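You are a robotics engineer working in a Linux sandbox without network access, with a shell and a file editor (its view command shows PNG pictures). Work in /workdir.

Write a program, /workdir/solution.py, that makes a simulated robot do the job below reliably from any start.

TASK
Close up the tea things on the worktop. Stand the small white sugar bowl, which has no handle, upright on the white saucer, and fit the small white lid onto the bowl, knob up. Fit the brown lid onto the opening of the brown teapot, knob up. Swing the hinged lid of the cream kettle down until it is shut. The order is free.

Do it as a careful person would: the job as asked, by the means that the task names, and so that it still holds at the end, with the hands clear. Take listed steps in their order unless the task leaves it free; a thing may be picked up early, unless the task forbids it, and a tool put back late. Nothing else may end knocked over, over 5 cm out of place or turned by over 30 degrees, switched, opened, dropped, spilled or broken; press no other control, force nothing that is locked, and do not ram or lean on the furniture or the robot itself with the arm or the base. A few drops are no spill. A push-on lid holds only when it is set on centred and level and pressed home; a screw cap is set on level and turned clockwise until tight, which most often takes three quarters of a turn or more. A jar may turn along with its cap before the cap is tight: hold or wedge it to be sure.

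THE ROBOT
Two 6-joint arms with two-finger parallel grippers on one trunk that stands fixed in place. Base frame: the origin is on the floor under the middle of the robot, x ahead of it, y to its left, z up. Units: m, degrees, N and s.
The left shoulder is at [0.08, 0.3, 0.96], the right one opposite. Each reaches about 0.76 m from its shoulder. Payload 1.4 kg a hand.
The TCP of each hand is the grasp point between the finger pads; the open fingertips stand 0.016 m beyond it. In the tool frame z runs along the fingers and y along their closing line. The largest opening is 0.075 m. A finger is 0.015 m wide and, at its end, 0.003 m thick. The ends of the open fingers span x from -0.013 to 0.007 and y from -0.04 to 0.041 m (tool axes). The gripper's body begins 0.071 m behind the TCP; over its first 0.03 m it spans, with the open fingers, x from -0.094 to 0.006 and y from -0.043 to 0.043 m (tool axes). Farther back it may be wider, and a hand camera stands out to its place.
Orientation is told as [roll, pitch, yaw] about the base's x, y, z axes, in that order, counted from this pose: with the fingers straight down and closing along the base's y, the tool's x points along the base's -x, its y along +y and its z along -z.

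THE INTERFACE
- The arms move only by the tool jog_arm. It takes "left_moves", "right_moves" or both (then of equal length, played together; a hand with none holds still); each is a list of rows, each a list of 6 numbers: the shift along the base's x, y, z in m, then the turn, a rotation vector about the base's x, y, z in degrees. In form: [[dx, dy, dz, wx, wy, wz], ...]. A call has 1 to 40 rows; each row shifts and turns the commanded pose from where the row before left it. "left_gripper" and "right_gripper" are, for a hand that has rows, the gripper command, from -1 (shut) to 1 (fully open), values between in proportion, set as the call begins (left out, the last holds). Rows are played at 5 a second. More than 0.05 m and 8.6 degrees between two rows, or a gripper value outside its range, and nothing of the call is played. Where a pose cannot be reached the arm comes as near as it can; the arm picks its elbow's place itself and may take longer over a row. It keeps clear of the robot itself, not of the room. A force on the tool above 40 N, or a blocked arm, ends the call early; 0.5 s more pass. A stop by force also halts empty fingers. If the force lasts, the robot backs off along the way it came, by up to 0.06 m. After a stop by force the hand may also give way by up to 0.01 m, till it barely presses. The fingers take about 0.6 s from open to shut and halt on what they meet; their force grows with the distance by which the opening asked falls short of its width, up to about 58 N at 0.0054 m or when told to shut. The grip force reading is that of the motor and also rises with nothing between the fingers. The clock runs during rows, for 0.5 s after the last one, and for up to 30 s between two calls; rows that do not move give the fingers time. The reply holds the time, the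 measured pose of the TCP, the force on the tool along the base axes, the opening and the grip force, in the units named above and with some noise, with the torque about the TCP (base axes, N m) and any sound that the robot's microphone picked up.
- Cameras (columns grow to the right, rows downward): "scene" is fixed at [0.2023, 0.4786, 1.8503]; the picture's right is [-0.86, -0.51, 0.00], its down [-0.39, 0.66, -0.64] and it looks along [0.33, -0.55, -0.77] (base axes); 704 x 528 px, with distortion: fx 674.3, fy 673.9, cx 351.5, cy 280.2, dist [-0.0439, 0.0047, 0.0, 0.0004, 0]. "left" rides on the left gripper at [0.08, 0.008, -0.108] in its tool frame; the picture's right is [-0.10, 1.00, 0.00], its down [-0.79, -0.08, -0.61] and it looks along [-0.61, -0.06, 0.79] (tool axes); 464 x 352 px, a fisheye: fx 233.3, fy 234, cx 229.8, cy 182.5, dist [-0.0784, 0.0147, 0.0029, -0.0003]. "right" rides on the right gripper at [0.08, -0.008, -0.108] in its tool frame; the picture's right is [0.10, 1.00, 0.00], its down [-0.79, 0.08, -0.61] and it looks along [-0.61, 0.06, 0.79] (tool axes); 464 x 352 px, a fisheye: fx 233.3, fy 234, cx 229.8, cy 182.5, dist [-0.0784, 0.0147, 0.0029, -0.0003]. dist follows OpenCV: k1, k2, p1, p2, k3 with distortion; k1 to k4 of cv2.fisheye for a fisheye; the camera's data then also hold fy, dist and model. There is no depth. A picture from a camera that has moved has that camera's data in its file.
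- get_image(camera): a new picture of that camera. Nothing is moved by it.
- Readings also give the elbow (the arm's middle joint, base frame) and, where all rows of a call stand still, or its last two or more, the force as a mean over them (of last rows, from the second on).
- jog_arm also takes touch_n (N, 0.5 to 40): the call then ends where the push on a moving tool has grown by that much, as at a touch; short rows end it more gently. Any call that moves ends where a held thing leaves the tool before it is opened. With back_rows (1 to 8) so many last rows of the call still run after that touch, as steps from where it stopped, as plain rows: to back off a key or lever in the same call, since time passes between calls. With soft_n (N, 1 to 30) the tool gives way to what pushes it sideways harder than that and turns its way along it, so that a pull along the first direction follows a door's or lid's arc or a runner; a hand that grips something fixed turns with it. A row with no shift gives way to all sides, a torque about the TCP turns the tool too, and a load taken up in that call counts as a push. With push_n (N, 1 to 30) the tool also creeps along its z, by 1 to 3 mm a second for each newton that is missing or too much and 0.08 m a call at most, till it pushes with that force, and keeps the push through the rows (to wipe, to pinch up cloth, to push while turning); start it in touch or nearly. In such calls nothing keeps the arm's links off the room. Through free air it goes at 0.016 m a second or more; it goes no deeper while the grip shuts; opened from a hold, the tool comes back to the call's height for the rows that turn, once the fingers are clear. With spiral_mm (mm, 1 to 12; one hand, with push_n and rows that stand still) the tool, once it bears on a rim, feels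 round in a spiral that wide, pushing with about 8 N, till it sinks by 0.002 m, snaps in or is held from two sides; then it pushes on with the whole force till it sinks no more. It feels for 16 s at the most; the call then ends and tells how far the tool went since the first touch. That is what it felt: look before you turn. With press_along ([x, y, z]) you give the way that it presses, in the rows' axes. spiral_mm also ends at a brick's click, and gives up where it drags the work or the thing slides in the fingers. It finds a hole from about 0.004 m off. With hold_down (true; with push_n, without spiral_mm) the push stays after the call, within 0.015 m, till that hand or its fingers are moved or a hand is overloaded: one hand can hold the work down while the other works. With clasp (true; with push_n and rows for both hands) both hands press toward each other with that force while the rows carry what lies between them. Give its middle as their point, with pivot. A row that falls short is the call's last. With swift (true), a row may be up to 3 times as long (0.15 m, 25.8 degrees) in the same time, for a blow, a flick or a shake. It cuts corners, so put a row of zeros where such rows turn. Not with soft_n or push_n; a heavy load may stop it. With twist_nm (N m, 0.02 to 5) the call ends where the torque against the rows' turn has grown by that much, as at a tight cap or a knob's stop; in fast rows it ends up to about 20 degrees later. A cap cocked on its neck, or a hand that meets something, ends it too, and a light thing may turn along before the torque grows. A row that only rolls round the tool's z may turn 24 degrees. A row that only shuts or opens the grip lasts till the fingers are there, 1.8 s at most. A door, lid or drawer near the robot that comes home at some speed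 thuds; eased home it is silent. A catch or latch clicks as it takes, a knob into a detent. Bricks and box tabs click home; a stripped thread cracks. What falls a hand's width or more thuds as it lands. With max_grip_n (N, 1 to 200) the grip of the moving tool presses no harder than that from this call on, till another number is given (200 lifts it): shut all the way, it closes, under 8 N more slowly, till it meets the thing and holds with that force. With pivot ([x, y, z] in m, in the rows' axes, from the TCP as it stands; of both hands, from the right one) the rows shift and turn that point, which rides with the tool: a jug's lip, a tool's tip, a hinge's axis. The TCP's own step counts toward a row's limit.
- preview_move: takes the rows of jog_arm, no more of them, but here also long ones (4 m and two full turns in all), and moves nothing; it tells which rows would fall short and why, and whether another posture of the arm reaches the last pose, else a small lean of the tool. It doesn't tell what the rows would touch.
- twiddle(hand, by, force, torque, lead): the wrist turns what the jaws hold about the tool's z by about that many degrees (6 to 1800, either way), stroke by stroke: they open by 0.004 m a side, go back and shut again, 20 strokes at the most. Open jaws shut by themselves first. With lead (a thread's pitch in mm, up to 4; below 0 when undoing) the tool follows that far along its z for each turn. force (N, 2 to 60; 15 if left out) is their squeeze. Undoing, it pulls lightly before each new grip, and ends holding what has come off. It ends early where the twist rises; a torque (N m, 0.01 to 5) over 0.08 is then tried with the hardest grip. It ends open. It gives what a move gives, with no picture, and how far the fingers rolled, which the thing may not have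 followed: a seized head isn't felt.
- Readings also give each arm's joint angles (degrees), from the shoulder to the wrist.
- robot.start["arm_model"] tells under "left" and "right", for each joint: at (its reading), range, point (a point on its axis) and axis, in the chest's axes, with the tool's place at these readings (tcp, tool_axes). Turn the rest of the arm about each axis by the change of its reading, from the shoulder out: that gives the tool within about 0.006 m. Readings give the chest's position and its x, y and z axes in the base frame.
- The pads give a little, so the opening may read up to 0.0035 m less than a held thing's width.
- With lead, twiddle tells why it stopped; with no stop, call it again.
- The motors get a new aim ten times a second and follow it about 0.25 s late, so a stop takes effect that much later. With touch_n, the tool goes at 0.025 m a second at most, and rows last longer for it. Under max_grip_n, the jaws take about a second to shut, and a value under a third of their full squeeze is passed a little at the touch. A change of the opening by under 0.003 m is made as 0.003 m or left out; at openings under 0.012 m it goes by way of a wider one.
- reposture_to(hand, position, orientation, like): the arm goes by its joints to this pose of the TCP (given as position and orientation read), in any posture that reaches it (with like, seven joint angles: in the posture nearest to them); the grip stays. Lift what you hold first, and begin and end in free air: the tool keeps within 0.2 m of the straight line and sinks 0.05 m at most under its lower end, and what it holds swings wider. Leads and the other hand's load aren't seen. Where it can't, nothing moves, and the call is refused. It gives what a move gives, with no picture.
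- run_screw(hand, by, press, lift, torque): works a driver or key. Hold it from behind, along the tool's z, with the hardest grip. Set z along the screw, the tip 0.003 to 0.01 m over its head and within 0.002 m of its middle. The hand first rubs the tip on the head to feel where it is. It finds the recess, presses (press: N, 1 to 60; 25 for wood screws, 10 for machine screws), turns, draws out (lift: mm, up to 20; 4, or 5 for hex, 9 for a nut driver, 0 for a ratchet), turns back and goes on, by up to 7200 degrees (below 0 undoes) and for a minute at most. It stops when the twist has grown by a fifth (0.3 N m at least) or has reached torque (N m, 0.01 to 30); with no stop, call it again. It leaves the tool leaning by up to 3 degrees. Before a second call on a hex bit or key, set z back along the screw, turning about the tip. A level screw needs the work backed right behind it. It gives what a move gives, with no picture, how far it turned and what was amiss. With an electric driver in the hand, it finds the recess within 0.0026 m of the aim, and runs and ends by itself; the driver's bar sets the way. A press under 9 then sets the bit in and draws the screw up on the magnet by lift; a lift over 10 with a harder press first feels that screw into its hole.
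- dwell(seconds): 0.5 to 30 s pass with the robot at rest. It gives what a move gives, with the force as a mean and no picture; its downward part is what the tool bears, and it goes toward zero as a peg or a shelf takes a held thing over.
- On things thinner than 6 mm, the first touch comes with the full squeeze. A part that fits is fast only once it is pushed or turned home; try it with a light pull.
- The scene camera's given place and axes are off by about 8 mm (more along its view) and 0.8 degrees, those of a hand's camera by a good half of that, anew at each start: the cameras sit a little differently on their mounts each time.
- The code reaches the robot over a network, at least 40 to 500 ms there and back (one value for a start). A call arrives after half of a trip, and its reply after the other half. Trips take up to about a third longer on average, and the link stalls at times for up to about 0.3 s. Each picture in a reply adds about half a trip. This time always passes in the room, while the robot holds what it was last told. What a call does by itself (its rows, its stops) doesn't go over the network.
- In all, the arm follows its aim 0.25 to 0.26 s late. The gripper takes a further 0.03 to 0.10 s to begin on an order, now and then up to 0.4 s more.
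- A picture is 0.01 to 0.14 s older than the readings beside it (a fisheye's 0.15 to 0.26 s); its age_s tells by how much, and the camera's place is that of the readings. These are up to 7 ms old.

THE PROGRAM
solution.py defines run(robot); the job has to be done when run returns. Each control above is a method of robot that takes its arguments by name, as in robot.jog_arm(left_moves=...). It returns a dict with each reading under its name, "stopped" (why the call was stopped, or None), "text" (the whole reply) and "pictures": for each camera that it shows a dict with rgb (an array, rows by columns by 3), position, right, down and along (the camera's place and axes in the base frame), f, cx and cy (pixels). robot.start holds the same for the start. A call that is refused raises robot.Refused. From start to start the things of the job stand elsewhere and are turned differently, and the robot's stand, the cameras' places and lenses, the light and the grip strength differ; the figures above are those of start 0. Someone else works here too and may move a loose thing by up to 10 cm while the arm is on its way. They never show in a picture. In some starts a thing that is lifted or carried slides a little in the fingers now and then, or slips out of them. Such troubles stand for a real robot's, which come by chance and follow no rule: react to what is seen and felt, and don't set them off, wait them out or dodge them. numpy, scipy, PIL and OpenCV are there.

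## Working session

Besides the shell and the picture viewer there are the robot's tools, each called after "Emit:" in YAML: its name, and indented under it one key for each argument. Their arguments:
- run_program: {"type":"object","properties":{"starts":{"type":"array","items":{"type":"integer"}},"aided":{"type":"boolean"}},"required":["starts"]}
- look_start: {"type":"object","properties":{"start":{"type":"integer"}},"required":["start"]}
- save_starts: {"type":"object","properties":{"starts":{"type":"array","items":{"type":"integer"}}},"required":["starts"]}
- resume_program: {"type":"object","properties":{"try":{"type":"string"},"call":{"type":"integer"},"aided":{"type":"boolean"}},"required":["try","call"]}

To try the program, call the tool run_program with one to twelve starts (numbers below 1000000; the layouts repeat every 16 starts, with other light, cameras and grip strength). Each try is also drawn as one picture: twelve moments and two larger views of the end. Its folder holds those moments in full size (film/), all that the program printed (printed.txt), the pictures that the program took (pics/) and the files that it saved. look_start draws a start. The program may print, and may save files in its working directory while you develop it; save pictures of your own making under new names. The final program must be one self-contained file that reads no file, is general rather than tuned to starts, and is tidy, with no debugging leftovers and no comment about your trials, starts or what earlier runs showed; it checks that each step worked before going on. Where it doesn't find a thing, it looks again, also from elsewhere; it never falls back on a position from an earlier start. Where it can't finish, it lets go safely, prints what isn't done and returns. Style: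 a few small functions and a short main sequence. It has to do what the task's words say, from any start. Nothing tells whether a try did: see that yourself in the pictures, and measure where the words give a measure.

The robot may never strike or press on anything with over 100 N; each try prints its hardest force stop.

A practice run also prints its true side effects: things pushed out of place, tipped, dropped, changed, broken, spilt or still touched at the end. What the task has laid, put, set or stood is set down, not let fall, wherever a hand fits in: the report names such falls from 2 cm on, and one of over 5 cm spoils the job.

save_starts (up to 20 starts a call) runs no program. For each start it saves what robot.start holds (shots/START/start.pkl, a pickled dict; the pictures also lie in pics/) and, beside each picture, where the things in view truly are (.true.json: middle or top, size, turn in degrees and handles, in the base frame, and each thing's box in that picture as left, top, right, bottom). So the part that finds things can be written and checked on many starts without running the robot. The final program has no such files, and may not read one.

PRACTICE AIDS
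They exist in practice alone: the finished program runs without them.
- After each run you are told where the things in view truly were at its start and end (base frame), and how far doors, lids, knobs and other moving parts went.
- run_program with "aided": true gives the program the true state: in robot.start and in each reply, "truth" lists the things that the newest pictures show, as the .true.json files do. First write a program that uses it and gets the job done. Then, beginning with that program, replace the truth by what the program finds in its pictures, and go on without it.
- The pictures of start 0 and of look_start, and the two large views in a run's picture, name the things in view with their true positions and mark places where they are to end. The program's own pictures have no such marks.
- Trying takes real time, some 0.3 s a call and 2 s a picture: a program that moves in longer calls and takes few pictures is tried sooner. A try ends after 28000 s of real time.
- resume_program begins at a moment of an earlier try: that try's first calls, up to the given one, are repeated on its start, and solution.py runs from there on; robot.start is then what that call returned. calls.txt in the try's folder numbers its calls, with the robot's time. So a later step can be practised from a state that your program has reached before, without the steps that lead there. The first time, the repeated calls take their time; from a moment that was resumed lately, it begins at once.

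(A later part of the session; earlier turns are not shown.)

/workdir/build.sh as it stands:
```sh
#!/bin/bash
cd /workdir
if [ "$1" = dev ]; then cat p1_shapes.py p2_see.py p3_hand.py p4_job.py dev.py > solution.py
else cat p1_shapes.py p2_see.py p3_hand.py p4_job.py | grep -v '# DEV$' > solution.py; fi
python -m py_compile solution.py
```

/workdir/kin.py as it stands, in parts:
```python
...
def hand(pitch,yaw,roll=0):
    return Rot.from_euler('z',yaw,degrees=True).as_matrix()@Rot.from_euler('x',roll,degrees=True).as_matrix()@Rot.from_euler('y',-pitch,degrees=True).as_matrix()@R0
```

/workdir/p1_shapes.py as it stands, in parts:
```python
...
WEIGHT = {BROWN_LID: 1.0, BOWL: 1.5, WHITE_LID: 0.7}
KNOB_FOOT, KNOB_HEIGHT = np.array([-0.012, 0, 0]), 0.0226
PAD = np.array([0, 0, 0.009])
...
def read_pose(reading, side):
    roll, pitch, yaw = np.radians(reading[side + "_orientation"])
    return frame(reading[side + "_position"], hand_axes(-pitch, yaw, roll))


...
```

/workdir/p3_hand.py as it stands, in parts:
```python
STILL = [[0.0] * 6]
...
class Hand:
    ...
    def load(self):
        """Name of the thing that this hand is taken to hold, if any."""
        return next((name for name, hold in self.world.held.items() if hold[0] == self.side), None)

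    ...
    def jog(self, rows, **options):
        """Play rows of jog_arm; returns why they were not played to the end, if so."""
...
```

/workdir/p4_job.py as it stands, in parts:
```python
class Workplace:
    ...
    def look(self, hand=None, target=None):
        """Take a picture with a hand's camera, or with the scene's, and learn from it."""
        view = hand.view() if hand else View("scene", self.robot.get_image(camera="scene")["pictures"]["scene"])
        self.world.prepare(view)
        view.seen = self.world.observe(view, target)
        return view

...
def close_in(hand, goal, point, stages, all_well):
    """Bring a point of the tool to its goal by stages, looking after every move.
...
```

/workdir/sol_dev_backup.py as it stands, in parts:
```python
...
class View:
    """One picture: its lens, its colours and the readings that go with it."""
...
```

```bash
cd /workdir && cat p3_hand.py dev.py
```

```text
STILL = [[0.0] * 6]


class Setback(Exception):
    """A step did not go as planned."""


class Hand:
    """Moves one arm to true poses, allowing for the errors and the lag of its joints."""

    FRICTION = np.radians([0.2, 0.35, 0.45, 0.35, 0.1, 0.1])
    STIFFNESS = np.array([75, 75, 75, 10, 10, 10])

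    def __init__(self, robot, world, side):
        self.robot, self.world, self.side, self.arm = robot, world, side, world.arms[side]
        self.reading, self.heard_click, self.trail = robot.start, False, []
        self.aim, self.goal, self.offsets, self.lag = self.joints, self.pose(), np.zeros(6), np.zeros(6)

    @property
    def joints(self):
        return self.arm.read_joints(self.reading)

    @property
    def opening(self):
        return self.reading[self.side + "_gripper_width"]

    @property
    def load(self):
        """Name of the thing that this hand is taken to hold, if any."""
        return next((name for name, hold in self.world.held.items() if hold[0] == self.side), None)

    def pose(self):
        return self.world.true_pose(self.side, self.joints, read_pose(self.reading, self.side))

    def view(self):
        """A picture from the hand's camera, taken once the arm has stopped creeping."""
        for _ in range(3):
            picture = self.robot.get_image(camera=self.side)["pictures"][self.side]
            tool = picture_pose(picture) @ inverse(self.arm.mount)
            self.creep = np.linalg.norm(tool[:3, 3] - self.reading[self.side + "_position"])  # DEV
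            if np.linalg.norm(tool[:3, 3] - self.reading[self.side + "_position"]) < 0.0014:
                break
            self.jog(STILL * 3)
        return View(self.side, picture, self.joints, self.opening)

    def jog(self, rows, **options):
        """Play rows of jog_arm; returns why they were not played to the end, if so."""
        for first in range(0, len(rows), 40):
            try:
                self.reading = self.robot.jog_arm(**{self.side + "_moves": rows[first:first + 40]}, **options)
                trouble = self.reading["stopped"] or ("out of reach" in self.reading["text"] and "out of reach")
                self.heard_click |= "click" in self.reading["text"]
            except self.robot.Refused as refusal:
                trouble = f"refused: {refusal}"
            if trouble:
                self.aim = self.joints
                return trouble
        return None

    def grip(self, opening):
        self.jog(STILL * 4, **{self.side + "_gripper": 2 * opening / FULL_OPENING - 1})

    def rows_to(self, joints, step):
        """Rows that take the commanded pose in a straight line to that of these joints.

        They start and end gently, since the soft arm would go on moving long after its motors.
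        """
        joints = np.clip(joints, self.arm.low + DEG, self.arm.high - DEG)
        start, end = self.arm.pose(self.aim), self.arm.pose(joints)
        shift, turning = (end - start)[:3, 3], turn_between(start, end)
        angle = max(np.linalg.norm(turning), np.abs(joints - self.aim).max())
        time = np.linspace(0, 1, int(1.3 * max(np.linalg.norm(shift), angle / 4) / step) + 2)
        self.aim = joints
        return np.outer(np.diff(3 * time ** 2 - 2 * time ** 3), np.r_[shift, np.degrees(turning)]).tolist()

    def lead(self, joints, force):
        """How far the soft joints must be led ahead for the tool to bear an upward force."""
        return force * self.arm.slopes(joints)[:, 2] / self.STIFFNESS

    def move(self, goals, step, lag=None):
        """Go through true poses in straight lines, so far in each row."""
        solutions = [self.arm.stretch(goal) for goal in goals]
        if any(joints is None for joints in solutions):
            raise Setback("out of reach")
        self.goal, self.offsets = self.arm.pose(solutions[-1]), self.world.offsets(self.side, goals[-1])
        rows, before = [], self.joints + self.offsets
        for joints in solutions:
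            expected = self.FRICTION * np.tanh((joints - before) / DEG) + self.lead(joints, WEIGHT.get(self.load, 0))
            self.lag, before = expected if lag is None else lag, joints
            rows += self.rows_to(joints - self.offsets + self.lag, step)
        if trouble := self.jog(rows + STILL * 3):
            raise Setback(trouble)

    def travel(self, *goals, step=0.025):
        """Move through free air. Where the arm comes to rest tells where it is truly aimed."""
        self.move(goals, step)
        self.aim = self.aim + 0.6 * (self.joints + self.lag - self.aim)

    def nudge(self, goal):
        """A short, slow move that makes up for how far the last one fell short."""
        now = self.arm.pose(self.joints + self.offsets) @ inverse(self.arm.pose(self.joints))
        short = self.arm.step_toward(self.joints, now @ read_pose(self.reading, self.side), self.goal, 0.02)
        self.move([goal], 0.005, np.clip(self.lag + 0.8 * short, -3 * DEG, 3 * DEG))

    def press_down(self, joints, force):
        """Bear down for a moment from this posture, and come back to it."""
        lead = self.lead(joints, -force)
        shares = np.r_[np.linspace(0, 1, 11), 1, 1, 1, np.linspace(1, 0, 9)]
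        if self.jog([row for share in shares for row in self.rows_to(joints + share * lead, 0.043)]):
            self.jog(self.rows_to(joints, 0.01))


# ---- development hooks (not part of the final program) ----
import pickle, traceback, time, sys
np.set_printoptions(precision=1, suppress=True, linewidth=200)
_TN = {'sugar bowl': BOWL, 'saucer': SAUCER, 'sugar bowl lid': WHITE_LID, 'teapot lid': BROWN_LID, 'teapot': TEAPOT}
_HALF = {BOWL: .0323, SAUCER: .0087, WHITE_LID: .018, BROWN_LID: .020, TEAPOT: .059}
_LOG, _MOVES, _F, _S = [], [], open('trace.txt', 'w'), {'n': 0, 'truth': [], 'pics': 0, 'T': {}}
def _say(*a): print(*a, file=_F, flush=True)
def _who():
    return '<'.join([f.name for f in traceback.extract_stack()[::-1] if f.filename.endswith('solution.py') and not f.name.startswith(('_', '<')) and f.name not in ('jog', 'move', 'run', 'look', 'close_in', 'all_well', 'sees', 'check_hold', 'attempt', 'put_on', 'shut_kettle')][:2])
def _foot(t):
    n = _TN[t['name']]; p = np.array(t['centre']) - _HALF[n] * UP
    return p + (.003 * turn(t['yaw'] * DEG * UP)[:, 0] if n == TEAPOT else 0)
class _Robot:
    def __init__(self, robot): self.r, self.start, self.Refused = robot, robot.start, robot.Refused
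    def __getattr__(self, name):
        def _call(**k):
            r = getattr(self.r, name)(**k); _S['n'] += 1
            if name == 'get_image':
                _S['truth'] = r.get('truth', []); _S['pics'] += 1
                for t in _S['truth']:
                    if t['name'] in _TN:
                        n = _TN[t['name']]; o = _S['T'].get(n); _S['T'][n] = t
                        if o and n not in _S['W'].held and (np.linalg.norm(np.subtract(o['centre'], t['centre'])) > .006 or abs(o['tilt'] - t['tilt']) > 6): _say('   TRUE-MOVED', n, o['centre'], '->', t['centre'], 'tilt', t['tilt'])
            elif name != 'preview_move':
                s = 'left' if 'left_moves' in k else 'right' if 'right_moves' in k else k.get('hand', 'left'); extra = [l for l in r['text'].split('\n') if not l.startswith(('left_', 'right_', 'chest', 'time_s', 'left joints', 'right joints', 'stops so far'))]
                _say(f"#{_S['n']} t{r['time_s']:.0f} {s[0]} {_who()} p", (np.array(r[s + '_position']) * 1000).round().astype(int), 'o', np.array(r[s + '_orientation']).round().astype(int), f"w{r[s + '_gripper_width'] * 1000:.1f}", r['stopped'] or '', *extra)
            return r
        return _call
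def _rel(W, n, P):
    T = _S['T']; b = SEAT[n][0]
    return [n, 'to seat', (P[:3, 3] - W.seat(n)) * 1000, 'tilt', P[:2, 2] / DEG,
            *(['TRUE', ((_foot(T[n]) - _foot(T[b]) - SEAT[n][1] * UP) * 1000).round().astype(int), T[n]['tilt']] if n in T and b in T else [])]
_look = Workplace.look
def _look2(self, hand=None, target=None):
    _S['W'] = W = self.world; before = dict(state0=W.state.copy(), spread0=W.spread.copy()); view = _look(self, hand, target)
    _say(f"   look{len(_LOG)} {view.camera[0]}", *[f"{n[:3] if n != KETTLE_LID else 'kl'}{'+' if n in view.seen else '-'}{v[0] * 100:.0f},{v[1] * 100:.0f}" + (f">{v[2] * 100:.0f}" if v[2] is not None else '') for n, v in W.notes.items() if v and v[0]],
         *([f'klid {W.value(KETTLE_LID) / DEG}', [t['now'] for t in _S['truth'] if t['name'] == 'kettle lid']] if 'kettle' in _who() else []), *([f'miss {(hand.pose() - hand.goal)[:3, 3] * 1000} c{hand.creep * 1000:.1f}'] if hand else []), 'SAGGED' * W.sagged)
    for n in W.held:
        if hand and W.held[n][0] == hand.side: _say('      held', *_rel(W, n, hand.pose() @ W.pose(n)), 'inhand', W.value(n)[:3] * 1000, W.value(n)[3:] / DEG)
    _LOG.append(dict(camera=view.camera, picture=view.picture, joints=view.joints, opening=view.opening, state=W.state.copy(), spread=W.spread.copy(), known=set(W.known), held=dict(W.held), seen=view.seen, truth=_S['truth'], who=_who(), target=target, wood=dict(W.wood), **before))
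    return view
Workplace.look = _look2
_search = World.search
def _search2(self, views, name, *a, **k):
    r = _search(self, views, name, *a, **k)
    _say('   SEARCH', len(views), name, r, [((a * 100).round().astype(int).tolist(), (c * (1000 if name != KETTLE_LID else 1 / DEG)).round().astype(int).tolist()) for a, c in sorted(self.tried, key=lambda n: -n[0].sum())[:4]]); return r
World.search = _search2
_move = Hand.move
def _move2(self, goals, step, lag=None):
    q0 = self.joints; _move(self, goals, step, lag)
    _MOVES.append(dict(side=self.side, q0=q0, q=self.joints, cmd=self.aim, lag=self.lag, step=step, n=len(goals), held=[n for n in self.world.held if self.world.held[n][0] == self.side], who=_who()))
Hand.move = _move2
_letgo = let_go
def let_go(shop, hand):
    name = hand.load; _letgo(shop, hand); _say('   LEFT', *_rel(shop.world, name, shop.world.pose(name)))
_survey = Workplace.survey
def _survey2(self, *a):
    _survey(self, *a); W = self.world; _say('   SURVEYED done:', [n for n in (KETTLE_LID, *SEAT) if is_done(self, n)], 'unknown:', set(PROFILE) - W.known)
Workplace.survey = _survey2; _survey2.__name__ = 'survey'
_init = Setback.__init__
def _init2(self, *a): _say('!! SETBACK', *a, _who()); _init(self, *a)
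Setback.__init__ = _init2
_run = run
def run(robot):
    t0 = time.process_time()
    try: _run(_Robot(robot))
    except Exception: _say(traceback.format_exc()); print(traceback.format_exc()[-300:])
    for n in SEAT: _say('FINAL', *_rel(_S['W'], n, _S['W'].pose(n)))
    pickle.dump((robot.start, _LOG), open('log.pkl', 'wb')); pickle.dump(_MOVES, open('moves.pkl', 'wb')); print('pics', _S['pics'], 'cpu', round(time.process_time() - t0))
```

```bash
cd /workdir && cat p4_job.py
```

```text
class Workplace:
    """The two hands and the cameras, and the ways to look for things with them."""

    def __init__(self, robot):
        self.robot, self.latched = robot, False
        self.world = World({side: Arm(robot.start, side) for side in SIDES})
        self.hands = [Hand(robot, self.world, side) for side in SIDES]

    def look(self, hand=None, target=None):
        """Take a picture with a hand's camera, or with the scene's, and learn from it."""
        view = hand.view() if hand else View("scene", self.robot.get_image(camera="scene")["pictures"]["scene"])
        self.world.prepare(view)
        view.seen = self.world.observe(view, target)
        return view

    def sees(self, hand, name):
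        return name in self.look(hand, name).seen

    def survey(self):
        """Check on everything from above and through the hands' cameras, and find what is lost."""
        world, views = self.world, [self.look()]
        if not world.known:
            for name in CLEAREST_FIRST[:-1]:
                world.search(views, name)
        for number, witnesses in enumerate((2, 2, 1)):
            for hand in self.hands:
                hand.travel(overview(hand, number))
                views.insert(-1, self.look(hand))
                hand.travel(rest(hand))
            if number == 0:
                world.known &= set().union(*(view.seen for view in views))
            if all([name in world.known or world.search(views, name, witnesses) for name in CLEAREST_FIRST]):
                break

    def follow(self, hand, name):
        """Look at a thing; if it is not where it was, find it again nearby."""
        if not self.sees(hand, name):
            nearby = [tile for tile in WORKTOP_TILES if miss(tile, self.world.place(name))[0] < 0.2]
            if not self.world.search([self.look(hand), self.look()], name, places=nearby):
                raise Setback(f"lost sight of the {name}")


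def rest(hand):
    *place, pitch = REST[hand.side]
    return hand.arm.pointing_at(place, pitch * DEG)


def overview(hand, number=0):
    *place, pitch = OVERVIEWS[hand.side][number]
    return hand.arm.pointing_at(place, pitch * DEG)


def close_in(hand, goal, point, stages, all_well):
    """Bring a point of the tool to its goal by stages, looking after every move.

    A stage is a distance still to go and how far the point may be off there, sideways and in
    height. Returns False as soon as a look shows that something is amiss.
    """
    for distance, sideways, upward in stages:
        for number in range(12):
            hand.nudge(goal(distance))
            if not all_well():
                return False
            off, high = miss(apply(hand.pose(), point()), apply(goal(distance), point()))
            if max(off / sideways, abs(high) / upward) < max(1, number / 5):
                break
        else:
            raise Setback("the hand does not get to its goal")
    return True


def grip_point(world, hand, name, pose):
    """Where to pinch a thing in a pose: a lid's knob, or the freer side of the bowl's rim."""
    radius, height = PINCH[name]
    sideways = turn(hand.arm.heading(world.place(name)) * UP)[:, 1]
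    room = [min((np.linalg.norm(world.place(name) + sign * radius * sideways - world.place(other))
                 for other in world.known & {KETTLE, TEAPOT}), default=1) for sign in (1, -1)]
    radius *= 1 if room[0] > room[1] else -1
    middle = apply(pose, height * UP)
    heading = hand.arm.heading(middle) + np.arcsin(radius / miss(middle, hand.arm.points[0])[0])
    return middle + radius * turn(heading * UP)[:, 1]


def carrying_pitch(world, hand, name):
    """The least forward pitch of the fingers with which a hand gets a thing to its seat."""
    ends = [grip_point(world, hand, name, pose) for pose in (world.pose(name), frame(world.seat(name)))]
    top = max(end[2] for end in ends) + HOVER
    return hand.arm.least_pitch(*ends, *(np.r_[end[:2], top] for end in ends))


def gripping(world, hand, name, pitch):
    """Tool pose that has the pads at a thing's grip point."""
    place = grip_point(world, hand, name, world.pose(name))
    return hand.arm.pointing_at(place, min(pitch, FLATTEST)) @ frame(-PAD)


def awkwardness(world, hand, name):
    """Ranks the hands for a thing: by reach, by room for the camera, by pitch and by distance."""
    pitch = carrying_pitch(world, hand, name)
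    camera = (gripping(world, hand, name, pitch) @ hand.arm.mount)[:3, 3]
    cramped = any(np.less(miss(camera, world.place(other)), [RADIUS[other] + 0.03, HEIGHT[other] + 0.03]).all()
                  for other in world.known - {name, KETTLE_LID})
    return pitch > FLATTEST, cramped, pitch, np.linalg.norm(hand.arm.points[0] - world.place(name))


def come_down_on(shop, hand, name):
    """Bring the open fingers round a thing; if it is moved meanwhile, back off and return False."""
    world, pitch = shop.world, carrying_pitch(shop.world, hand, name)
    if pitch > FLATTEST + 14 * DEG:
        raise Setback(f"the {name} or its place is out of reach")

    def above(height):
        return raised(gripping(world, hand, name, pitch), height)

    entry = above(HOVER) @ frame(-0.035 * UP)
    hand.travel(entry)
    stages = [(0.035, 0.006, 0.01), (0.018, 0.004, 0.006), (0.006, 0.003, 0.006), (0, 0.002, 0.002)]
    if shop.sees(hand, name) and close_in(hand, above, lambda: PAD, stages, lambda: shop.sees(hand, name)):
        return True
    hand.travel(entry)
    return False


def pick_up(shop, hand, name):
    hand.travel(overview(hand))
    hand.grip(0.032 if name == BOWL else 0.045)
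    for _ in range(4):
        shop.follow(hand, name)
        if come_down_on(shop, hand, name):
            break
    else:
        raise Setback(f"the {name} keeps moving")
    hand.grip(0)
    hand.trail = [hand.pose()]
    shop.world.assume_held(name, hand.side, hand.pose())
    check_hold(shop, hand)


def check_hold(shop, hand, target=None):
    """See that the load is still between the fingers, and how; tells whether the target shows."""
    if hand.opening < 0.002:
        raise Setback("there is nothing between the fingers")
    return target in shop.look(hand, target).seen


def foot(hand):
    """Where the held thing's foot is."""
    return apply(hand.pose(), hand.world.place(hand.load))


def holding_at(hand, place):
    """Tool pose that has the held thing upright at a place, or as nearly so as the arm can."""
    held = hand.world.pose(hand.load)
    up = held[:3, 2]
    ahead = unit(UP - up[2] * up)
    axes = level = np.array([ahead, np.cross(up, ahead), up])
    for _ in range(3):
        axes = turn(hand.arm.heading(place - axes @ held[:3, 3]) * UP) @ level
    for extra in np.radians(range(12)):
        tipped = turn(-extra * axes[:, 1]) @ axes
        pose = frame(place - tipped @ held[:3, 3], tipped)
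        if hand.arm.reaches(pose, elbow=30 * DEG):
            break
    return pose


def carry(shop, hand, place):
    """Lift the held thing clear of what lies on its way, and take it over a place."""
    world, name, start = shop.world, hand.load, foot(hand)
    way = np.linspace(start, place, 20)[:, :2]
    tops = [world.place(other)[2] + HEIGHT[other] + 0.022
            for other in set(PROFILE) - {name, KETTLE, KETTLE_LID}
            if np.linalg.norm(way - world.place(other)[:2], axis=1).min() < RADIUS[name] + RADIUS[other] + 0.01]
    level = max(place[2] + HOVER, *tops, WORKTOP_HEIGHT + 0.045)
    for goal in ([*start[:2], level], [*place[:2], level]):
        hand.travel(holding_at(hand, np.array(goal)), step=0.012)
        hand.trail.append(hand.goal)
        check_hold(shop, hand)


def lower_onto_seat(shop, hand, name):
    """Lower the held thing, centring it on the way; tells whether it has come to sit."""
    world, base = shop.world, SEAT[name][0]

    def above(height):
        return holding_at(hand, world.seat(name) + height * UP)

    def all_well():
        return check_hold(shop, hand, base)

    stages = [(0.028, 0.003, 0.01), (0.016, 0.0025 if name == BOWL else 0.0013, 0.005)]
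    if not (all_well() and close_in(hand, above, lambda: world.place(name), stages, all_well)):
        return False
    for _ in range(3):
        hand.nudge(above(-0.003))
        all_well()
        off, high = miss(foot(hand), world.seat(name))
        if high < 0.0025:
            return off < PLAY[name]
    return False


def set_down(shop, hand, name):
    for _ in range(4):
        carry(shop, hand, shop.world.seat(name))
        if lower_onto_seat(shop, hand, name):
            return let_go(shop, hand)
        hand.travel(hand.trail[-1], step=0.012)
        shop.follow(hand, SEAT[name][0])
    raise Setback(f"the {name} would not sit")


def let_go(shop, hand):
    """Open the fingers, draw them back and see how the thing has come to rest."""
    name, place = hand.load, foot(hand)
    hand.grip(hand.opening + 0.02)
    shop.world.assume_standing(name, place, 0.003)
    for distance in (0.035, 0.03):
        hand.travel(hand.pose() @ frame(-distance * UP), step=0.008)
        shop.look(hand, name)


def put_on(shop, name):
    """Put a loose thing on its seat, with the hand that gets at both places best."""
    hand = min(shop.hands, key=lambda hand: awkwardness(shop.world, hand, name))
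    pick_up(shop, hand, name)
    set_down(shop, hand, name)


def tip_kettle_lid(shop, hand):
    """Sweep the side of the shut fingers along the lid's arc, till it drops onto its catch."""
    world = shop.world

    def beside(angle, gap, back=0.0):
        lid = world.kettle_lid_pose(world.value(KETTLE_LID)[0], angle)
        near = np.sign(lid[:3, 1] @ (hand.arm.points[0] - lid[:3, 3]))
        place = apply(lid, np.array([-0.018, near * (0.046 + back), 0.011 + gap]))
        return hand.arm.pointing_at(place, hand.arm.least_pitch(place))

    for back in (0.14, 0.06):
        hand.travel(beside(world.value(KETTLE_LID)[1], 0.025, back))
        if not shop.look(hand, KETTLE_LID).seen & {KETTLE, KETTLE_LID}:
            raise Setback("the kettle is not where it was")
    hand.grip(0)
    bearing, angle = world.value(KETTLE_LID)
    hand.travel(beside(angle, 0.025))
    hand.travel(*(beside(part, 0.003) for part in np.linspace(angle, 15 * DEG, 7)), step=0.008)
    hand.travel(beside(15 * DEG, 0.01, 0.06), step=0.015)
    world.assume(KETTLE_LID, [bearing, 3 * DEG], [2 * DEG, 2 * DEG])


def latch_kettle_lid(shop, hand):
    """Take the lid by its knob, so that the fingers cannot slide off, and press till it clicks."""
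    world = shop.world

    def knob():
        return apply(world.pose(KETTLE_LID), KNOB_FOOT + KNOB_HEIGHT * UP)

    def at_knob(distance):
        pose = hand.arm.pointing_at(knob(), pitch) @ frame(-PAD - distance * UP)
        return raised(pose, min(0.02, distance / 3))

    pitch = hand.arm.least_pitch(knob()) - 2 * DEG
    hand.grip(0.05)
    hand.travel(at_knob(0.08))
    if not shop.sees(hand, KETTLE_LID):
        raise Setback("the kettle's lid has not come down")
    stages = [(0.04, 0.01, 0.01), (0.018, 0.005, 0.005), (0, 0.004, 0.003)]
    close_in(hand, at_knob, lambda: PAD, stages, lambda: shop.look(hand))
    hand.grip(0)
    joints = hand.joints
    for force in (5, 8, 11, 14, 18, 23, 30):
        if hand.opening > 0.015 and not hand.heard_click:
            hand.press_down(joints, force)
    shop.latched = hand.heard_click
    hand.grip(0.05)
    hand.travel(at_knob(0.03), at_knob(0.08), step=0.01)
    world.assume(KETTLE_LID, [world.value(KETTLE_LID)[0], 0 if shop.latched else 2 * DEG], 2 * DEG)
    if not shop.latched:
        raise Setback("the kettle's lid has not clicked")


def shut_kettle(shop, lid):
    """Shut the lid with the hand on the side of its hinge."""
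    bearing, angle = shop.world.value(lid)
    hand = max(shop.hands, key=lambda hand: turn(bearing * UP)[:, 0] @ hand.arm.points[0])
    hand.heard_click = False
    hand.travel(overview(hand))
    if angle > 12 * DEG:
        tip_kettle_lid(shop, hand)
    latch_kettle_lid(shop, hand)


def rise(hand):
    """From wherever it starts, take a hand up to its resting place."""
    x, y, z = hand.pose()[:3, 3]
    if z < 1.0:
        hand.travel(hand.arm.pointing_at(np.array([x - 0.03, y, 1.03]), 20 * DEG))
    hand.travel(rest(hand))


def withdraw(shop, hand):
    """Set what a hand still holds back where it came from, and take the hand out of the way."""
    if hand.load and hand.opening > 0.002:
        hand.travel(*hand.trail[::-1], raised(hand.trail[0], -0.003), step=0.01)
        let_go(shop, hand)
    if name := hand.load:
        shop.world.assume_standing(name, foot(hand), 0.03)
        shop.world.known.discard(name)
    if np.linalg.norm((hand.pose() - rest(hand))[:3, 3]) > 0.04:
        hand.grip(max(hand.opening, 0.03))
        back = hand.pose() @ frame(-0.03 * UP)
        hand.travel(back, raised(back, max(0, 1.06 - back[2, 3])), overview(hand), rest(hand))
        hand.grip(FULL_OPENING)


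def is_found(world, name):
    """Whether both a lid or the bowl and the thing that it goes on are known."""
    return {name, KETTLE if name == KETTLE_LID else SEAT[name][0]} <= world.known


def is_done(shop, name):
    """Whether the kettle's lid is latched, or a loose thing rests level and centred on its seat."""
    world = shop.world
    if name == KETTLE_LID:
        return shop.latched and world.value(name)[1] < 6 * DEG
    if name in world.held or not is_found(world, name):
        return False
    off, high = miss(world.place(name), world.seat(name))
    tilt = np.arccos(min(1, world.pose(name)[:3, 2] @ world.pose(SEAT[name][0])[:3, 2]))
    return off < PLAY[name] and abs(high) + RADIUS[name] * tilt < 0.004


def next_step(shop, tries_left):
    """The first thing that is still to be done and can be tried now, if any."""
    return next((name for name, left in tries_left.items()
                 if left and is_found(shop.world, name) and not is_done(shop, name)
                 and (name != WHITE_LID or is_done(shop, BOWL))), None)


def attempt(step, *arguments):
    """Run a step; tells whether it went as planned."""
    try:
        step(*arguments)
    except Setback as reason:
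        print(f"Setback in {step.__name__}: {reason}")
        return False
    return True


def run(robot):
    shop = Workplace(robot)
    tries_left = dict.fromkeys((KETTLE_LID, BROWN_LID, BOWL, WHITE_LID), 6)
    for hand in shop.hands:
        attempt(rise, hand)
    attempt(shop.survey)
    while name := next_step(shop, tries_left):
        tries_left[name] -= 1
        if not attempt(shut_kettle if name == KETTLE_LID else put_on, shop, name):
            shop.world.known.discard(name)
        for hand in shop.hands:
            attempt(withdraw, shop, hand)
        attempt(shop.survey)
    not_done = [name for name in tries_left if not is_done(shop, name)]
    print("Not done: " + ", ".join(not_done) if not_done else "All done.")
```

```bash
cd /workdir && cat sm.sh tr.sh && W=220 ./tr.sh 026_start31 kettle | head -90
```

```text
#!/bin/bash
# sm.sh RUNPREFIX : summary of the runs
for r in /workdir/runs/$1*; do echo "== $(basename $r)"; grep -h 'SETBACK\|TRUE-MOVED\|FINAL\|Error\|heard\|unknown: {' $r/trace.txt | sed 's/  */ /g; s/\[ /[/g; s/; the commanded pose is now the measured one//; s/to seat//' | cut -c1-${W:-150}; done
#!/bin/bash
# tr.sh RUN [from-line-pattern]
f=$(ls -d /workdir/runs/$1*|head -1)/trace.txt
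grep -v '^ *File\|^    [~a-z_]\|^ *[~^][~^]*$' $f | sed -n "/${2:-.}/,\$p" | sed 's/<put_on//; s/  */ /g; s/\[ /[/g' | cut -c1-${W:-200}
 SEARCH 1 kettle True [([49], [684, 56, 910]), ([49], [691, 56, 910]), ([36], [682, 69, 910]), ([15], [831, -56, 910])]
#4 t16 l travel<survey p [328 201 1098] o [0 -31 -20] w75.0 
 look1 l sau+91,94 sug+70,84 whi+90,88 tea+56,78 bro+88,85 ket+53,76 miss [-4.4 2.2 12.8] c0.5 
#6 t22 l travel<survey p [241 497 1064] o [-2 -27 51] w75.0 
#7 t24 r travel<survey p [330 -240 1098] o [0 -32 12] w75.0 
 look2 r sau+97,98 sug+65,86 whi+89,85 tea+77,83 bro+66,88 ket+32,71>74 miss [9.4 -1.7 0.3] c0.5 
#9 t27 r travel<survey p [292 -306 1097] o [1 -31 -1] w75.0 
 SEARCH 3 kettle lid True [([38, 32, 0], [91, 82]), ([38, 32, 0], [90, 82]), ([38, 31, 0], [91, 82]), ([36, 31, 0], [90, 81])]
 SURVEYED done: [] unknown: set()
#10 t33 l travel p [327 205 1086] o [-2 -26 -17] w75.0 
#11 t37 l travel<tip_kettle_lid p [524 143 1174] o [-3 -50 -15] w75.0 
 look3 l tea+72,83 ket+63,76 kl+78,86 klid [90.4 81.4] [81.8] miss [7.2 0.4 1.1] c0.6 
#13 t40 l travel<tip_kettle_lid p [601 142 1168] o [-6 -60 -9] w75.0 
 look4 l tea+68,86 ket+45,70>69 kl+67,87 klid [90.2 81.3] [81.8] miss [1.7 -0.2 -5.3] c0.9 
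#15 t43 l grip<tip_kettle_lid p [601 141 1168] o [-6 -60 -9] w0.0 
#16 t46 l travel<tip_kettle_lid p [666 141 1168] o [-12 -73 -2] w0.0 
#17 t53 l travel<tip_kettle_lid p [665 44 1128] o [-11 -72 -11] w0.0 
#18 t56 l travel<tip_kettle_lid p [603 45 1118] o [-6 -60 -18] w0.0 
#19 t58 l grip<latch_kettle_lid p [603 44 1118] o [-6 -60 -18] w49.7 
#20 t61 l travel<latch_kettle_lid p [632 75 1142] o [-19 -79 -1] w49.7 
 look5 l tea+46,81 ket+29,42>0 kl+75,85 klid [89.2 2.4] [2.9] miss [1.3 -0.5 -0.2] c1.1 
#22 t66 l nudge<latch_kettle_lid p [664 63 1142] o [-22 -80 1] w49.7 
 look6 l tea+30,50>49 ket+26,43>0 kl+67,74 klid [88.6 2.4] [2.9] miss [-3.5 2.6 10.9] c1.2 
#24 t69 l nudge<latch_kettle_lid p [668 61 1134] o [-18 -79 -3] w49.7 
 look7 l tea+34,63>63 ket+29,48>0 kl+65,68 klid [88. 2.5] [2.9] miss [0.2 1.3 2.5] c0.9 
#26 t73 l nudge<latch_kettle_lid p [689 53 1122] o [-17 -79 -3] w49.7 
 look8 l tea+33,65>64 ket+29,43>67 kl+52,85 klid [87.2 2.6] [2.9] miss [0.7 0.5 -0.7] c0.9 
#28 t78 l nudge<latch_kettle_lid p [706 46 1115] o [-17 -78 -4] w49.7 
 look9 l tea+33,60>61 ket+26,33>71 kl+32,73 klid [86.5 2.6] [2.9] miss [0.4 -1.6 -2.4] c1.0 
#30 t82 l nudge<latch_kettle_lid p [713 43 1113] o [-17 -78 -4] w49.7 
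 look10 l tea+34,51>68 ket+24,39>65 kl-22,41 klid [86.6 2.6] [2.9] miss [2.6 -0.5 -5.2] c1.1 
#32 t84 l nudge<latch_kettle_lid p [717 40 1113] o [-22 -80 1] w49.7 
 look11 l tea+30,55>57 ket+28,42>60 kl-22,39 klid [86.6 2.6] [2.9] miss [0.7 -0.7 -4.9] c1.2 
#34 t87 l nudge<latch_kettle_lid p [719 40 1113] o [-22 -80 2] w49.7 
 look12 l tea+31,52>54 ket+29,67>0 kl-22,33 klid [86.6 2.6] [2.9] miss [1. -0.4 -5.3] c0.6 
#36 t90 l nudge<latch_kettle_lid p [714 40 1140] o [-36 -83 15] w49.7 
#38 t92 l view<latch_kettle_lid p [715 40 1135] o [-34 -83 13] w49.7 
 look13 l ket-26,36>0 kl+40,48 klid [86.6 2.6] [2.9] miss [-3.9 1.9 13.4] c1.0 
#40 t95 l nudge<latch_kettle_lid p [720 38 1112] o [-24 -80 3] w49.7 
 look14 l tea+31,58>57 ket-29,34>46 kl-21,26 klid [86.6 2.7] [2.8] miss [2.1 -2.3 -7. ] c0.5 
#42 t98 l nudge<latch_kettle_lid p [720 38 1114] o [-24 -80 3] w49.7 
 look15 l tea+30,57>56 ket+28,39>62 kl-18,0 klid [86.6 2.7] [2.9] miss [2.3 -1.7 -5.5] c1.0 
#44 t100 l nudge<latch_kettle_lid p [716 41 1132] o [-30 -82 10] w49.7 
 look16 l ket-28,19>0 kl+36,49 klid [86.5 2.6] [2.9] miss [-3.7 2.7 10.2] c1.2 
#46 t103 l nudge<latch_kettle_lid p [717 40 1124] o [-29 -82 8] w49.7 
 look17 l tea-3,0 ket-25,24>0 kl-30,40 klid [86.5 2.6] [2.9] miss [-1.9 1.3 1.8] c1.0 
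#48 t105 l grip<latch_kettle_lid p [717 39 1123] o [-27 -82 6] w22.5 
#49 t110 l press_down<latch_kettle_lid p [718 39 1124] o [-25 -82 4] w22.3 
#50 t116 l press_down<latch_kettle_lid p [717 40 1124] o [-25 -83 4] w22.3 
#51 t121 l press_down<latch_kettle_lid p [718 38 1124] o [-29 -82 8] w21.9 
#52 t126 l press_down<latch_kettle_lid p [719 38 1114] o [-26 -81 5] w21.4 
#53 t132 l press_down<latch_kettle_lid p [720 38 1120] o [-28 -82 6] w20.7 heard: click
#54 t134 l grip<latch_kettle_lid p [720 38 1122] o [-30 -83 9] w49.9 
#55 t139 l travel<latch_kettle_lid p [646 67 1149] o [-20 -80 -1] w49.9 
#56 t140 l grip<withdraw p [646 67 1149] o [-20 -80 -1] w49.9 
#57 t149 l travel<withdraw p [226 486 1075] o [-2 -27 53] w49.9 
#58 t150 l travel<withdraw p [226 486 1075] o [-2 -27 53] w49.9 
#59 t152 l grip<withdraw p [225 487 1076] o [-2 -27 53] w74.7 
 look18 s sau+93,96 sug+86,94 whi+85,96 tea+23,21>71 bro+75,78 ket+66,64>82 kl+62,69 
#61 t157 l travel<survey p [315 208 1096] o [-2 -27 -15] w74.7 
 look19 l sau+98,97 sug+69,80 whi+90,89 bro+82,87 ket+53,76 kl+83,84 miss [1.3 1.8 6.7] c0.7 
#63 t162 l travel<survey p [227 485 1070] o [-1 -26 51] w74.7 
#64 t164 r travel<survey p [311 -237 1098] o [2 -30 15] w75.0 
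 look20 r sau+96,93 sug+63,85 whi+90,87 tea+75,88 bro+70,82 ket+35,61>66 miss [-0.8 0.6 -0.1] c0.6 
#66 t167 r travel<survey p [282 -303 1098] o [2 -30 -1] w75.0 
 SURVEYED done: ['kettle lid'] unknown: set()
#67 t169 r travel<pick_up p [313 -237 1099] o [2 -30 15] w75.0 
#68 t171 r grip<pick_up p [313 -237 1099] o [2 -30 15] w45.1 
 look21 r sau+97,95 sug+65,85 whi+90,87 tea+76,89 bro+66,82 ket+30,65>67 miss [1.5 0.3 1.2] c0.7 
#70 t175 r travel<come_down_on p [339 -288 996] o [0 -56 4] w45.1 
 look22 r sau+81,87 sug+46,80 whi+72,86 tea+62,96 bro+68,86 ket+60,86 kl+20,88 miss [-7.7 -0.5 -4.8] c0.7 
#72 t179 r nudge<come_down_on p [366 -291 983] o [0 -57 4] w45.1 
 look23 r sau+75,78 sug+44,84 whi+69,85 tea+64,95 bro+71,86 ket+61,80 kl+27,90 miss [-0.1 0.3 0.9] c0.7 
#74 t182 r nudge<come_down_on p [367 -292 967] o [0 -57 4] w45.1 
 look24 r sau+68,73>75 sug+44,85 whi+51,83 tea+63,94 bro+59,88 ket+61,83 kl+25,89 miss [0.8 -0.3 2.1] c1.0 
#76 t185 r nudge<come_down_on p [367 -291 955] o [-1 -57 5] w45.1 
 look25 r sau+56,65>64 sug+50,84 whi+46,76 tea+69,95 bro+52,81 ket+61,86 kl-16,0 miss [0.5 -1.1 1.6] c0.7 
#78 t188 r nudge<come_down_on p [366 -290 946] o [0 -57 5] w45.1 
 look26 r sau+54,78 sug+41,84 whi+63,82 tea+72,96 bro+42,78 ket+61,88 kl-6,0 miss [-0.7 -0. -1.3] c0.8 
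#80 t190 r grip<pick_up p [366 -290 946] o [0 -57 5] w18.4 
 look27 r sau+53,79 sug+41,82 whi+64,80 tea+66,95 bro+63,92 ket+60,83 kl+23,85 miss [-0.7 0.7 -1.2] c0.8 
 held brown lid to seat [-275.3 -131.9 -107.7] tilt [-0.7 -0.2] TRUE [-272 -136 -108] 0 inhand [-1.2 0.5 0.4] [0.1 -0.6]
#82 t195 r travel<carry p [366 -289 1091] o [-1 -57 5] w18.4 
 look28 r sau+94,91 sug+52,81 whi+89,86 tea+60,88 bro+37,83 ket+64,88 kl+34,90 miss [-1.8 -0.1 2.2] c1.1 
 held brown lid to seat [-276. -131.3 37.4] tilt [-0.9 -0. ] TRUE [-272 -136 37] 0 inhand [-1.4 0.6 0.5] [0.1 -0.8]
#84 t205 r travel<carry p [640 -160 1100] o [-1 -57 18] w18.4 
 look29 r tea+73,75 bro+47,93 ket+51,81 kl+37,89 miss [0.7 -3.3 9.2] c1.0 
 held brown lid to seat [3.1 -1.8 44.3] tilt [-0.9 0.1] TRUE [3 -2 45] 0 inhand [-1.5 0.5 0.4] [-0. -0.6]
 look30 r tea+73,74>74 bro+49,93 ket+49,81 kl+44,89 miss [0.6 -3.5 9.2] c1.0 
 held brown lid to seat [3.2 -1.8 44.3] tilt [-0.9 0.1] TRUE [3 -2 45] 0 inhand [-1.5 0.5 0.4] [-0. -0.5]
```

```bash
cd /workdir && for r in runs/021* runs/023* runs/024* runs/026*; do echo -n "$(basename $r): "; awk '/latch_kettle_lid/{f=1} /withdraw/{f=0} f&&/look[0-9]/{k="";l="";for(i=1;i<=NF;i++){if($i~/^ket/)k=$i; if($i~/^kl[+-]/)l=$i} printf "%s/%s | ", k, l}' $r/trace.txt | cut -c1-190; echo; done | grep -v '^$'
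```

```text
021_start0: ket+38,54/kl+44,57 | ket+33,63/kl+45,51 | ket+33,65/kl-30,31 | ket-29,39/kl-17,0 | ket+39,56/kl-2,0 | 
021_start1: ket+38,71/kl+86,46 | ket+33,66/kl+82,46 | ket+34,57/kl+50,57 | ket-37,37/kl+45,81 | ket-37,25/kl+41,51 | ket-49,31/kl+78,90 | 
021_start5: ket+32,68/kl+46,76 | ket+39,51/kl-30,36 | ket+35,42/kl-11,0 | ket+30,47/kl-13,0 | ket-27,37/kl-13,0 | ket-27,37/kl-13,0 | ket-27,34/kl-12,0 | ket-27,37/kl-16,0 | ket+26,49/kl-11,0 | ket+26,5
023_start10: ket+38,56>56/kl+66,66>65 | ket+37,47>47/kl+74,59 | ket+35,66>65/kl+78,70 | ket+33,66>66/kl+50,77 | ket+31,62>63/kl+34,75 | 
023_start11: ket+30,60>62/kl+52,93 | ket+26,49>0/kl+48,76 | ket+27,55>0/kl+38,87 | ket+29,60>63/kl+21,56 | ket+28,58>0/kl-9,0 | 
023_start4: ket+36,79/kl+80,77 | ket+42,52>52/kl+67,65 | ket+31,56>63/kl+65,86 | ket+34,67>68/kl+54,79 | ket+33,64>65/kl+36,78 | 
023_start8: ket+43,53>53/kl+69,67>62 | ket+32,43>39/kl+76,59 | ket+43,63>62/kl+73,66 | ket+32,56>57/kl+51,70 | ket+33,57>57/kl+46,80 | 
023_start9: ket+30,58>0/kl+63,73>82 | ket+26,54>0/kl+76,64 | ket+26,55>0/kl+64,66 | ket+29,58>0/kl+53,74 | ket+30,51>63/kl+42,88 | ket+29,59>0/kl+24,58 | 
024_start12: ket+36,66>71/kl+77,73>71 | ket-36,42>41/kl+77,73 | ket+33,62>59/kl+81,71 | ket+32,60>63/kl+52,76 | ket+33,64>64/kl+41,89 | 
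024_start13: ket+31,43>44/kl+57,58>68 | ket-31,31>31/kl+65,58 | ket-28,31>0/kl+65,60 | ket+29,44>0/kl+61,64 | ket-29,38>0/kl+42,80 | 
024_start14: ket+30,49>0/kl+50,74>83 | ket+24,47>0/kl+51,59 | ket+29,42>0/kl+47,60 | ket+31,45>54/kl-30,40 | ket-29,37>41/kl-18,0 | 
024_start15: ket+32,50>64/kl+63,82 | ket+32,56>57/kl+77,67 | ket+30,54>56/kl+62,72 | ket+33,34>71/kl+49,81 | ket+25,33>63/kl+37,82 | ket+30,59>64/kl+63,88 | ket+32,62>62/kl+52,90 | ket+33,63>68/kl+34,83 
024_start6: ket+44,52>51/kl+73,67>66 | ket-31,36>34/kl+71,66 | ket+35,46>40/kl+74,62 | ket+31,56>57/kl+57,62 | ket+31,56>57/kl+43,83 | 
024_start9: ket+29,59>0/kl+60,77 | ket+25,43>0/kl+79,62 | ket+27,54>0/kl+62,63 | ket+30,42>61/kl+43,88 | ket+30,61>53/kl+25,59 | 
026_start16: ket+29,47>54/kl+38,88 | ket+31,48>55/kl+30,93 | ket-28,41>49/kl-18,0 | ket-28,24>0/kl-12,0 | 
026_start20: ket+33,61>66/kl+77,81 | ket+29,54>0/kl+69,86 | ket+30,54>58/kl+67,83 | ket+33,60>61/kl+53,85 | ket+30,66>65/kl+34,77 | 
026_start21: ket+29,62>0/kl+29,91 | ket+32,56>56/kl-17,0 | ket+32,57>43/kl-8,0 | ket-28,13>37/kl-12,0 | 
026_start25: ket+29,61>0/kl+62,81 | ket+27,54>0/kl+64,60 | ket+29,59>0/kl+58,64 | ket+31,54>64/kl+45,55 | ket+31,57>56/kl+26,54 | 
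026_start28: ket+32,64>64/kl+74,80 | ket+28,54>0/kl+81,82 | ket+29,52>55/kl+64,81 | ket+30,54>59/kl+51,80 | ket+32,55>60/kl+29,66 | 
026_start31: ket+29,42>0/kl+75,85 | ket+26,43>0/kl+67,74 | ket+29,48>0/kl+65,68 | ket+29,43>67/kl+52,85 | ket+26,33>71/kl+32,73 | ket+24,39>65/kl-22,41 | ket+28,42>60/kl-22,39 | ket+29,67>0/kl-22,33 | ke
```

```bash
cd /workdir && python - <<'E'
import re
s=open('p3_hand.py').read()
a=s.index('        for _ in range(3):\n            picture =')
b=s.index('        return View(self.side, picture, self.joints, self.opening)')
s=s[:a]+'''        for _ in range(4):
            before = read_pose(self.reading, self.side)
            self.jog(STILL)
            self.creep = np.linalg.norm((read_pose(self.reading, self.side) - before)[:3, 3])  # DEV
            if np.linalg.norm((read_pose(self.reading, self.side) - before)[:3, 3]) < 5e-4:
                break
        picture = self.robot.get_image(camera=self.side)["pictures"][self.side]
'''+s[b:]
s=s.replace("self.jog(rows + STILL * 3)","self.jog(rows + STILL * 2)")
open('p3_hand.py','w').write(s)
s=open('p4_job.py').read()
s=s.replace('''    stages = [(0.04, 0.01, 0.01), (0.018, 0.005, 0.005), (0, 0.004, 0.003)]
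    close_in(hand, at_knob, lambda: PAD, stages, lambda: shop.look(hand))
''','''    close_in(hand, at_knob, lambda: PAD, [(0.04, 0.01, 0.01), (0.018, 0.005, 0.005)], lambda: shop.look(hand))
    # Closer still, the kettle's rim hides the lid from the camera, so the joints' readings guide alone.
    close_in(hand, at_knob, lambda: PAD, [(0, 0.004, 0.004)], hand.settle)
''')
open('p4_job.py','w').write(s)
s=open('p3_hand.py').read()
a=s.index('    def view(self):')
b=s.index('    def jog(self')
s=s[:a]+'''    def settle(self):
        """Wait till the soft arm has stopped creeping; tells whether it has."""
        for _ in range(4):
            before = read_pose(self.reading, self.side)
            self.jog(STILL)
            self.creep = np.linalg.norm((read_pose(self.reading, self.side) - before)[:3, 3])  # DEV
            if np.linalg.norm((read_pose(self.reading, self.side) - before)[:3, 3]) < 5e-4:
                return True
        return False

    def view(self):
        self.settle()
        picture = self.robot.get_image(camera=self.side)["pictures"][self.side]
        return View(self.side, picture, self.joints, self.opening)

'''+s[b:]
open('p3_hand.py','w').write(s)
s=open('p1_shapes.py').read()
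s=s.replace("np.array([-0.012, 0, 0]), 0.0226","np.array([-0.012, 0, 0]), 0.022")
open('p1_shapes.py','w').write(s)
E
grep -n "travel(self" -A5 p3_hand.py; python - <<'E'
import pickle,numpy as np,glob
# reading noise at rest: successive readings in traces aren't stored; print moves count
for r in sorted(glob.glob('/workdir/runs/026*')):
    m=pickle.load(open(r+'/moves.pkl','rb')); print(r,len(m))
E
```

```text
100:    def travel(self, *goals, step=0.025):
101-        """Move through free air. Where the arm comes to rest tells where it is truly aimed."""
102-        self.move(goals, step)
103-        self.aim = self.aim + 0.6 * (self.joints + self.lag - self.aim)
104-
105-    def nudge(self, goal):
/workdir/runs/026_start16 98
/workdir/runs/026_start20 92
/workdir/runs/026_start21 84
/workdir/runs/026_start25 86
/workdir/runs/026_start28 108
/workdir/runs/026_start31 87
```

```bash
cd /workdir && python - <<'E'
s=open('p3_hand.py').read()
a=s.index('    def settle(self):')
b=s.index('    def jog(self')
s=s[:a]+'''    def view(self):
        """A picture from the hand's camera, taken once the soft arm has stopped creeping."""
        for _ in range(4):
            before = read_pose(self.reading, self.side)
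            self.jog(STILL)
            self.creep = np.linalg.norm((read_pose(self.reading, self.side) - before)[:3, 3])  # DEV
            if np.linalg.norm((read_pose(self.reading, self.side) - before)[:3, 3]) < 5e-4:
                break
        picture = self.robot.get_image(camera=self.side)["pictures"][self.side]
        return View(self.side, picture, self.joints, self.opening)

'''+s[b:]
s=s.replace("self.jog(rows + STILL * 2)","self.jog(rows + STILL * 3)")
open('p3_hand.py','w').write(s)
s=open('p4_job.py').read()
s=s.replace("[(0, 0.004, 0.004)], hand.settle)","[(0, 0.004, 0.004)], lambda: True)")
open('p4_job.py','w').write(s)
E
./build.sh dev
```

```text
(no output)
```

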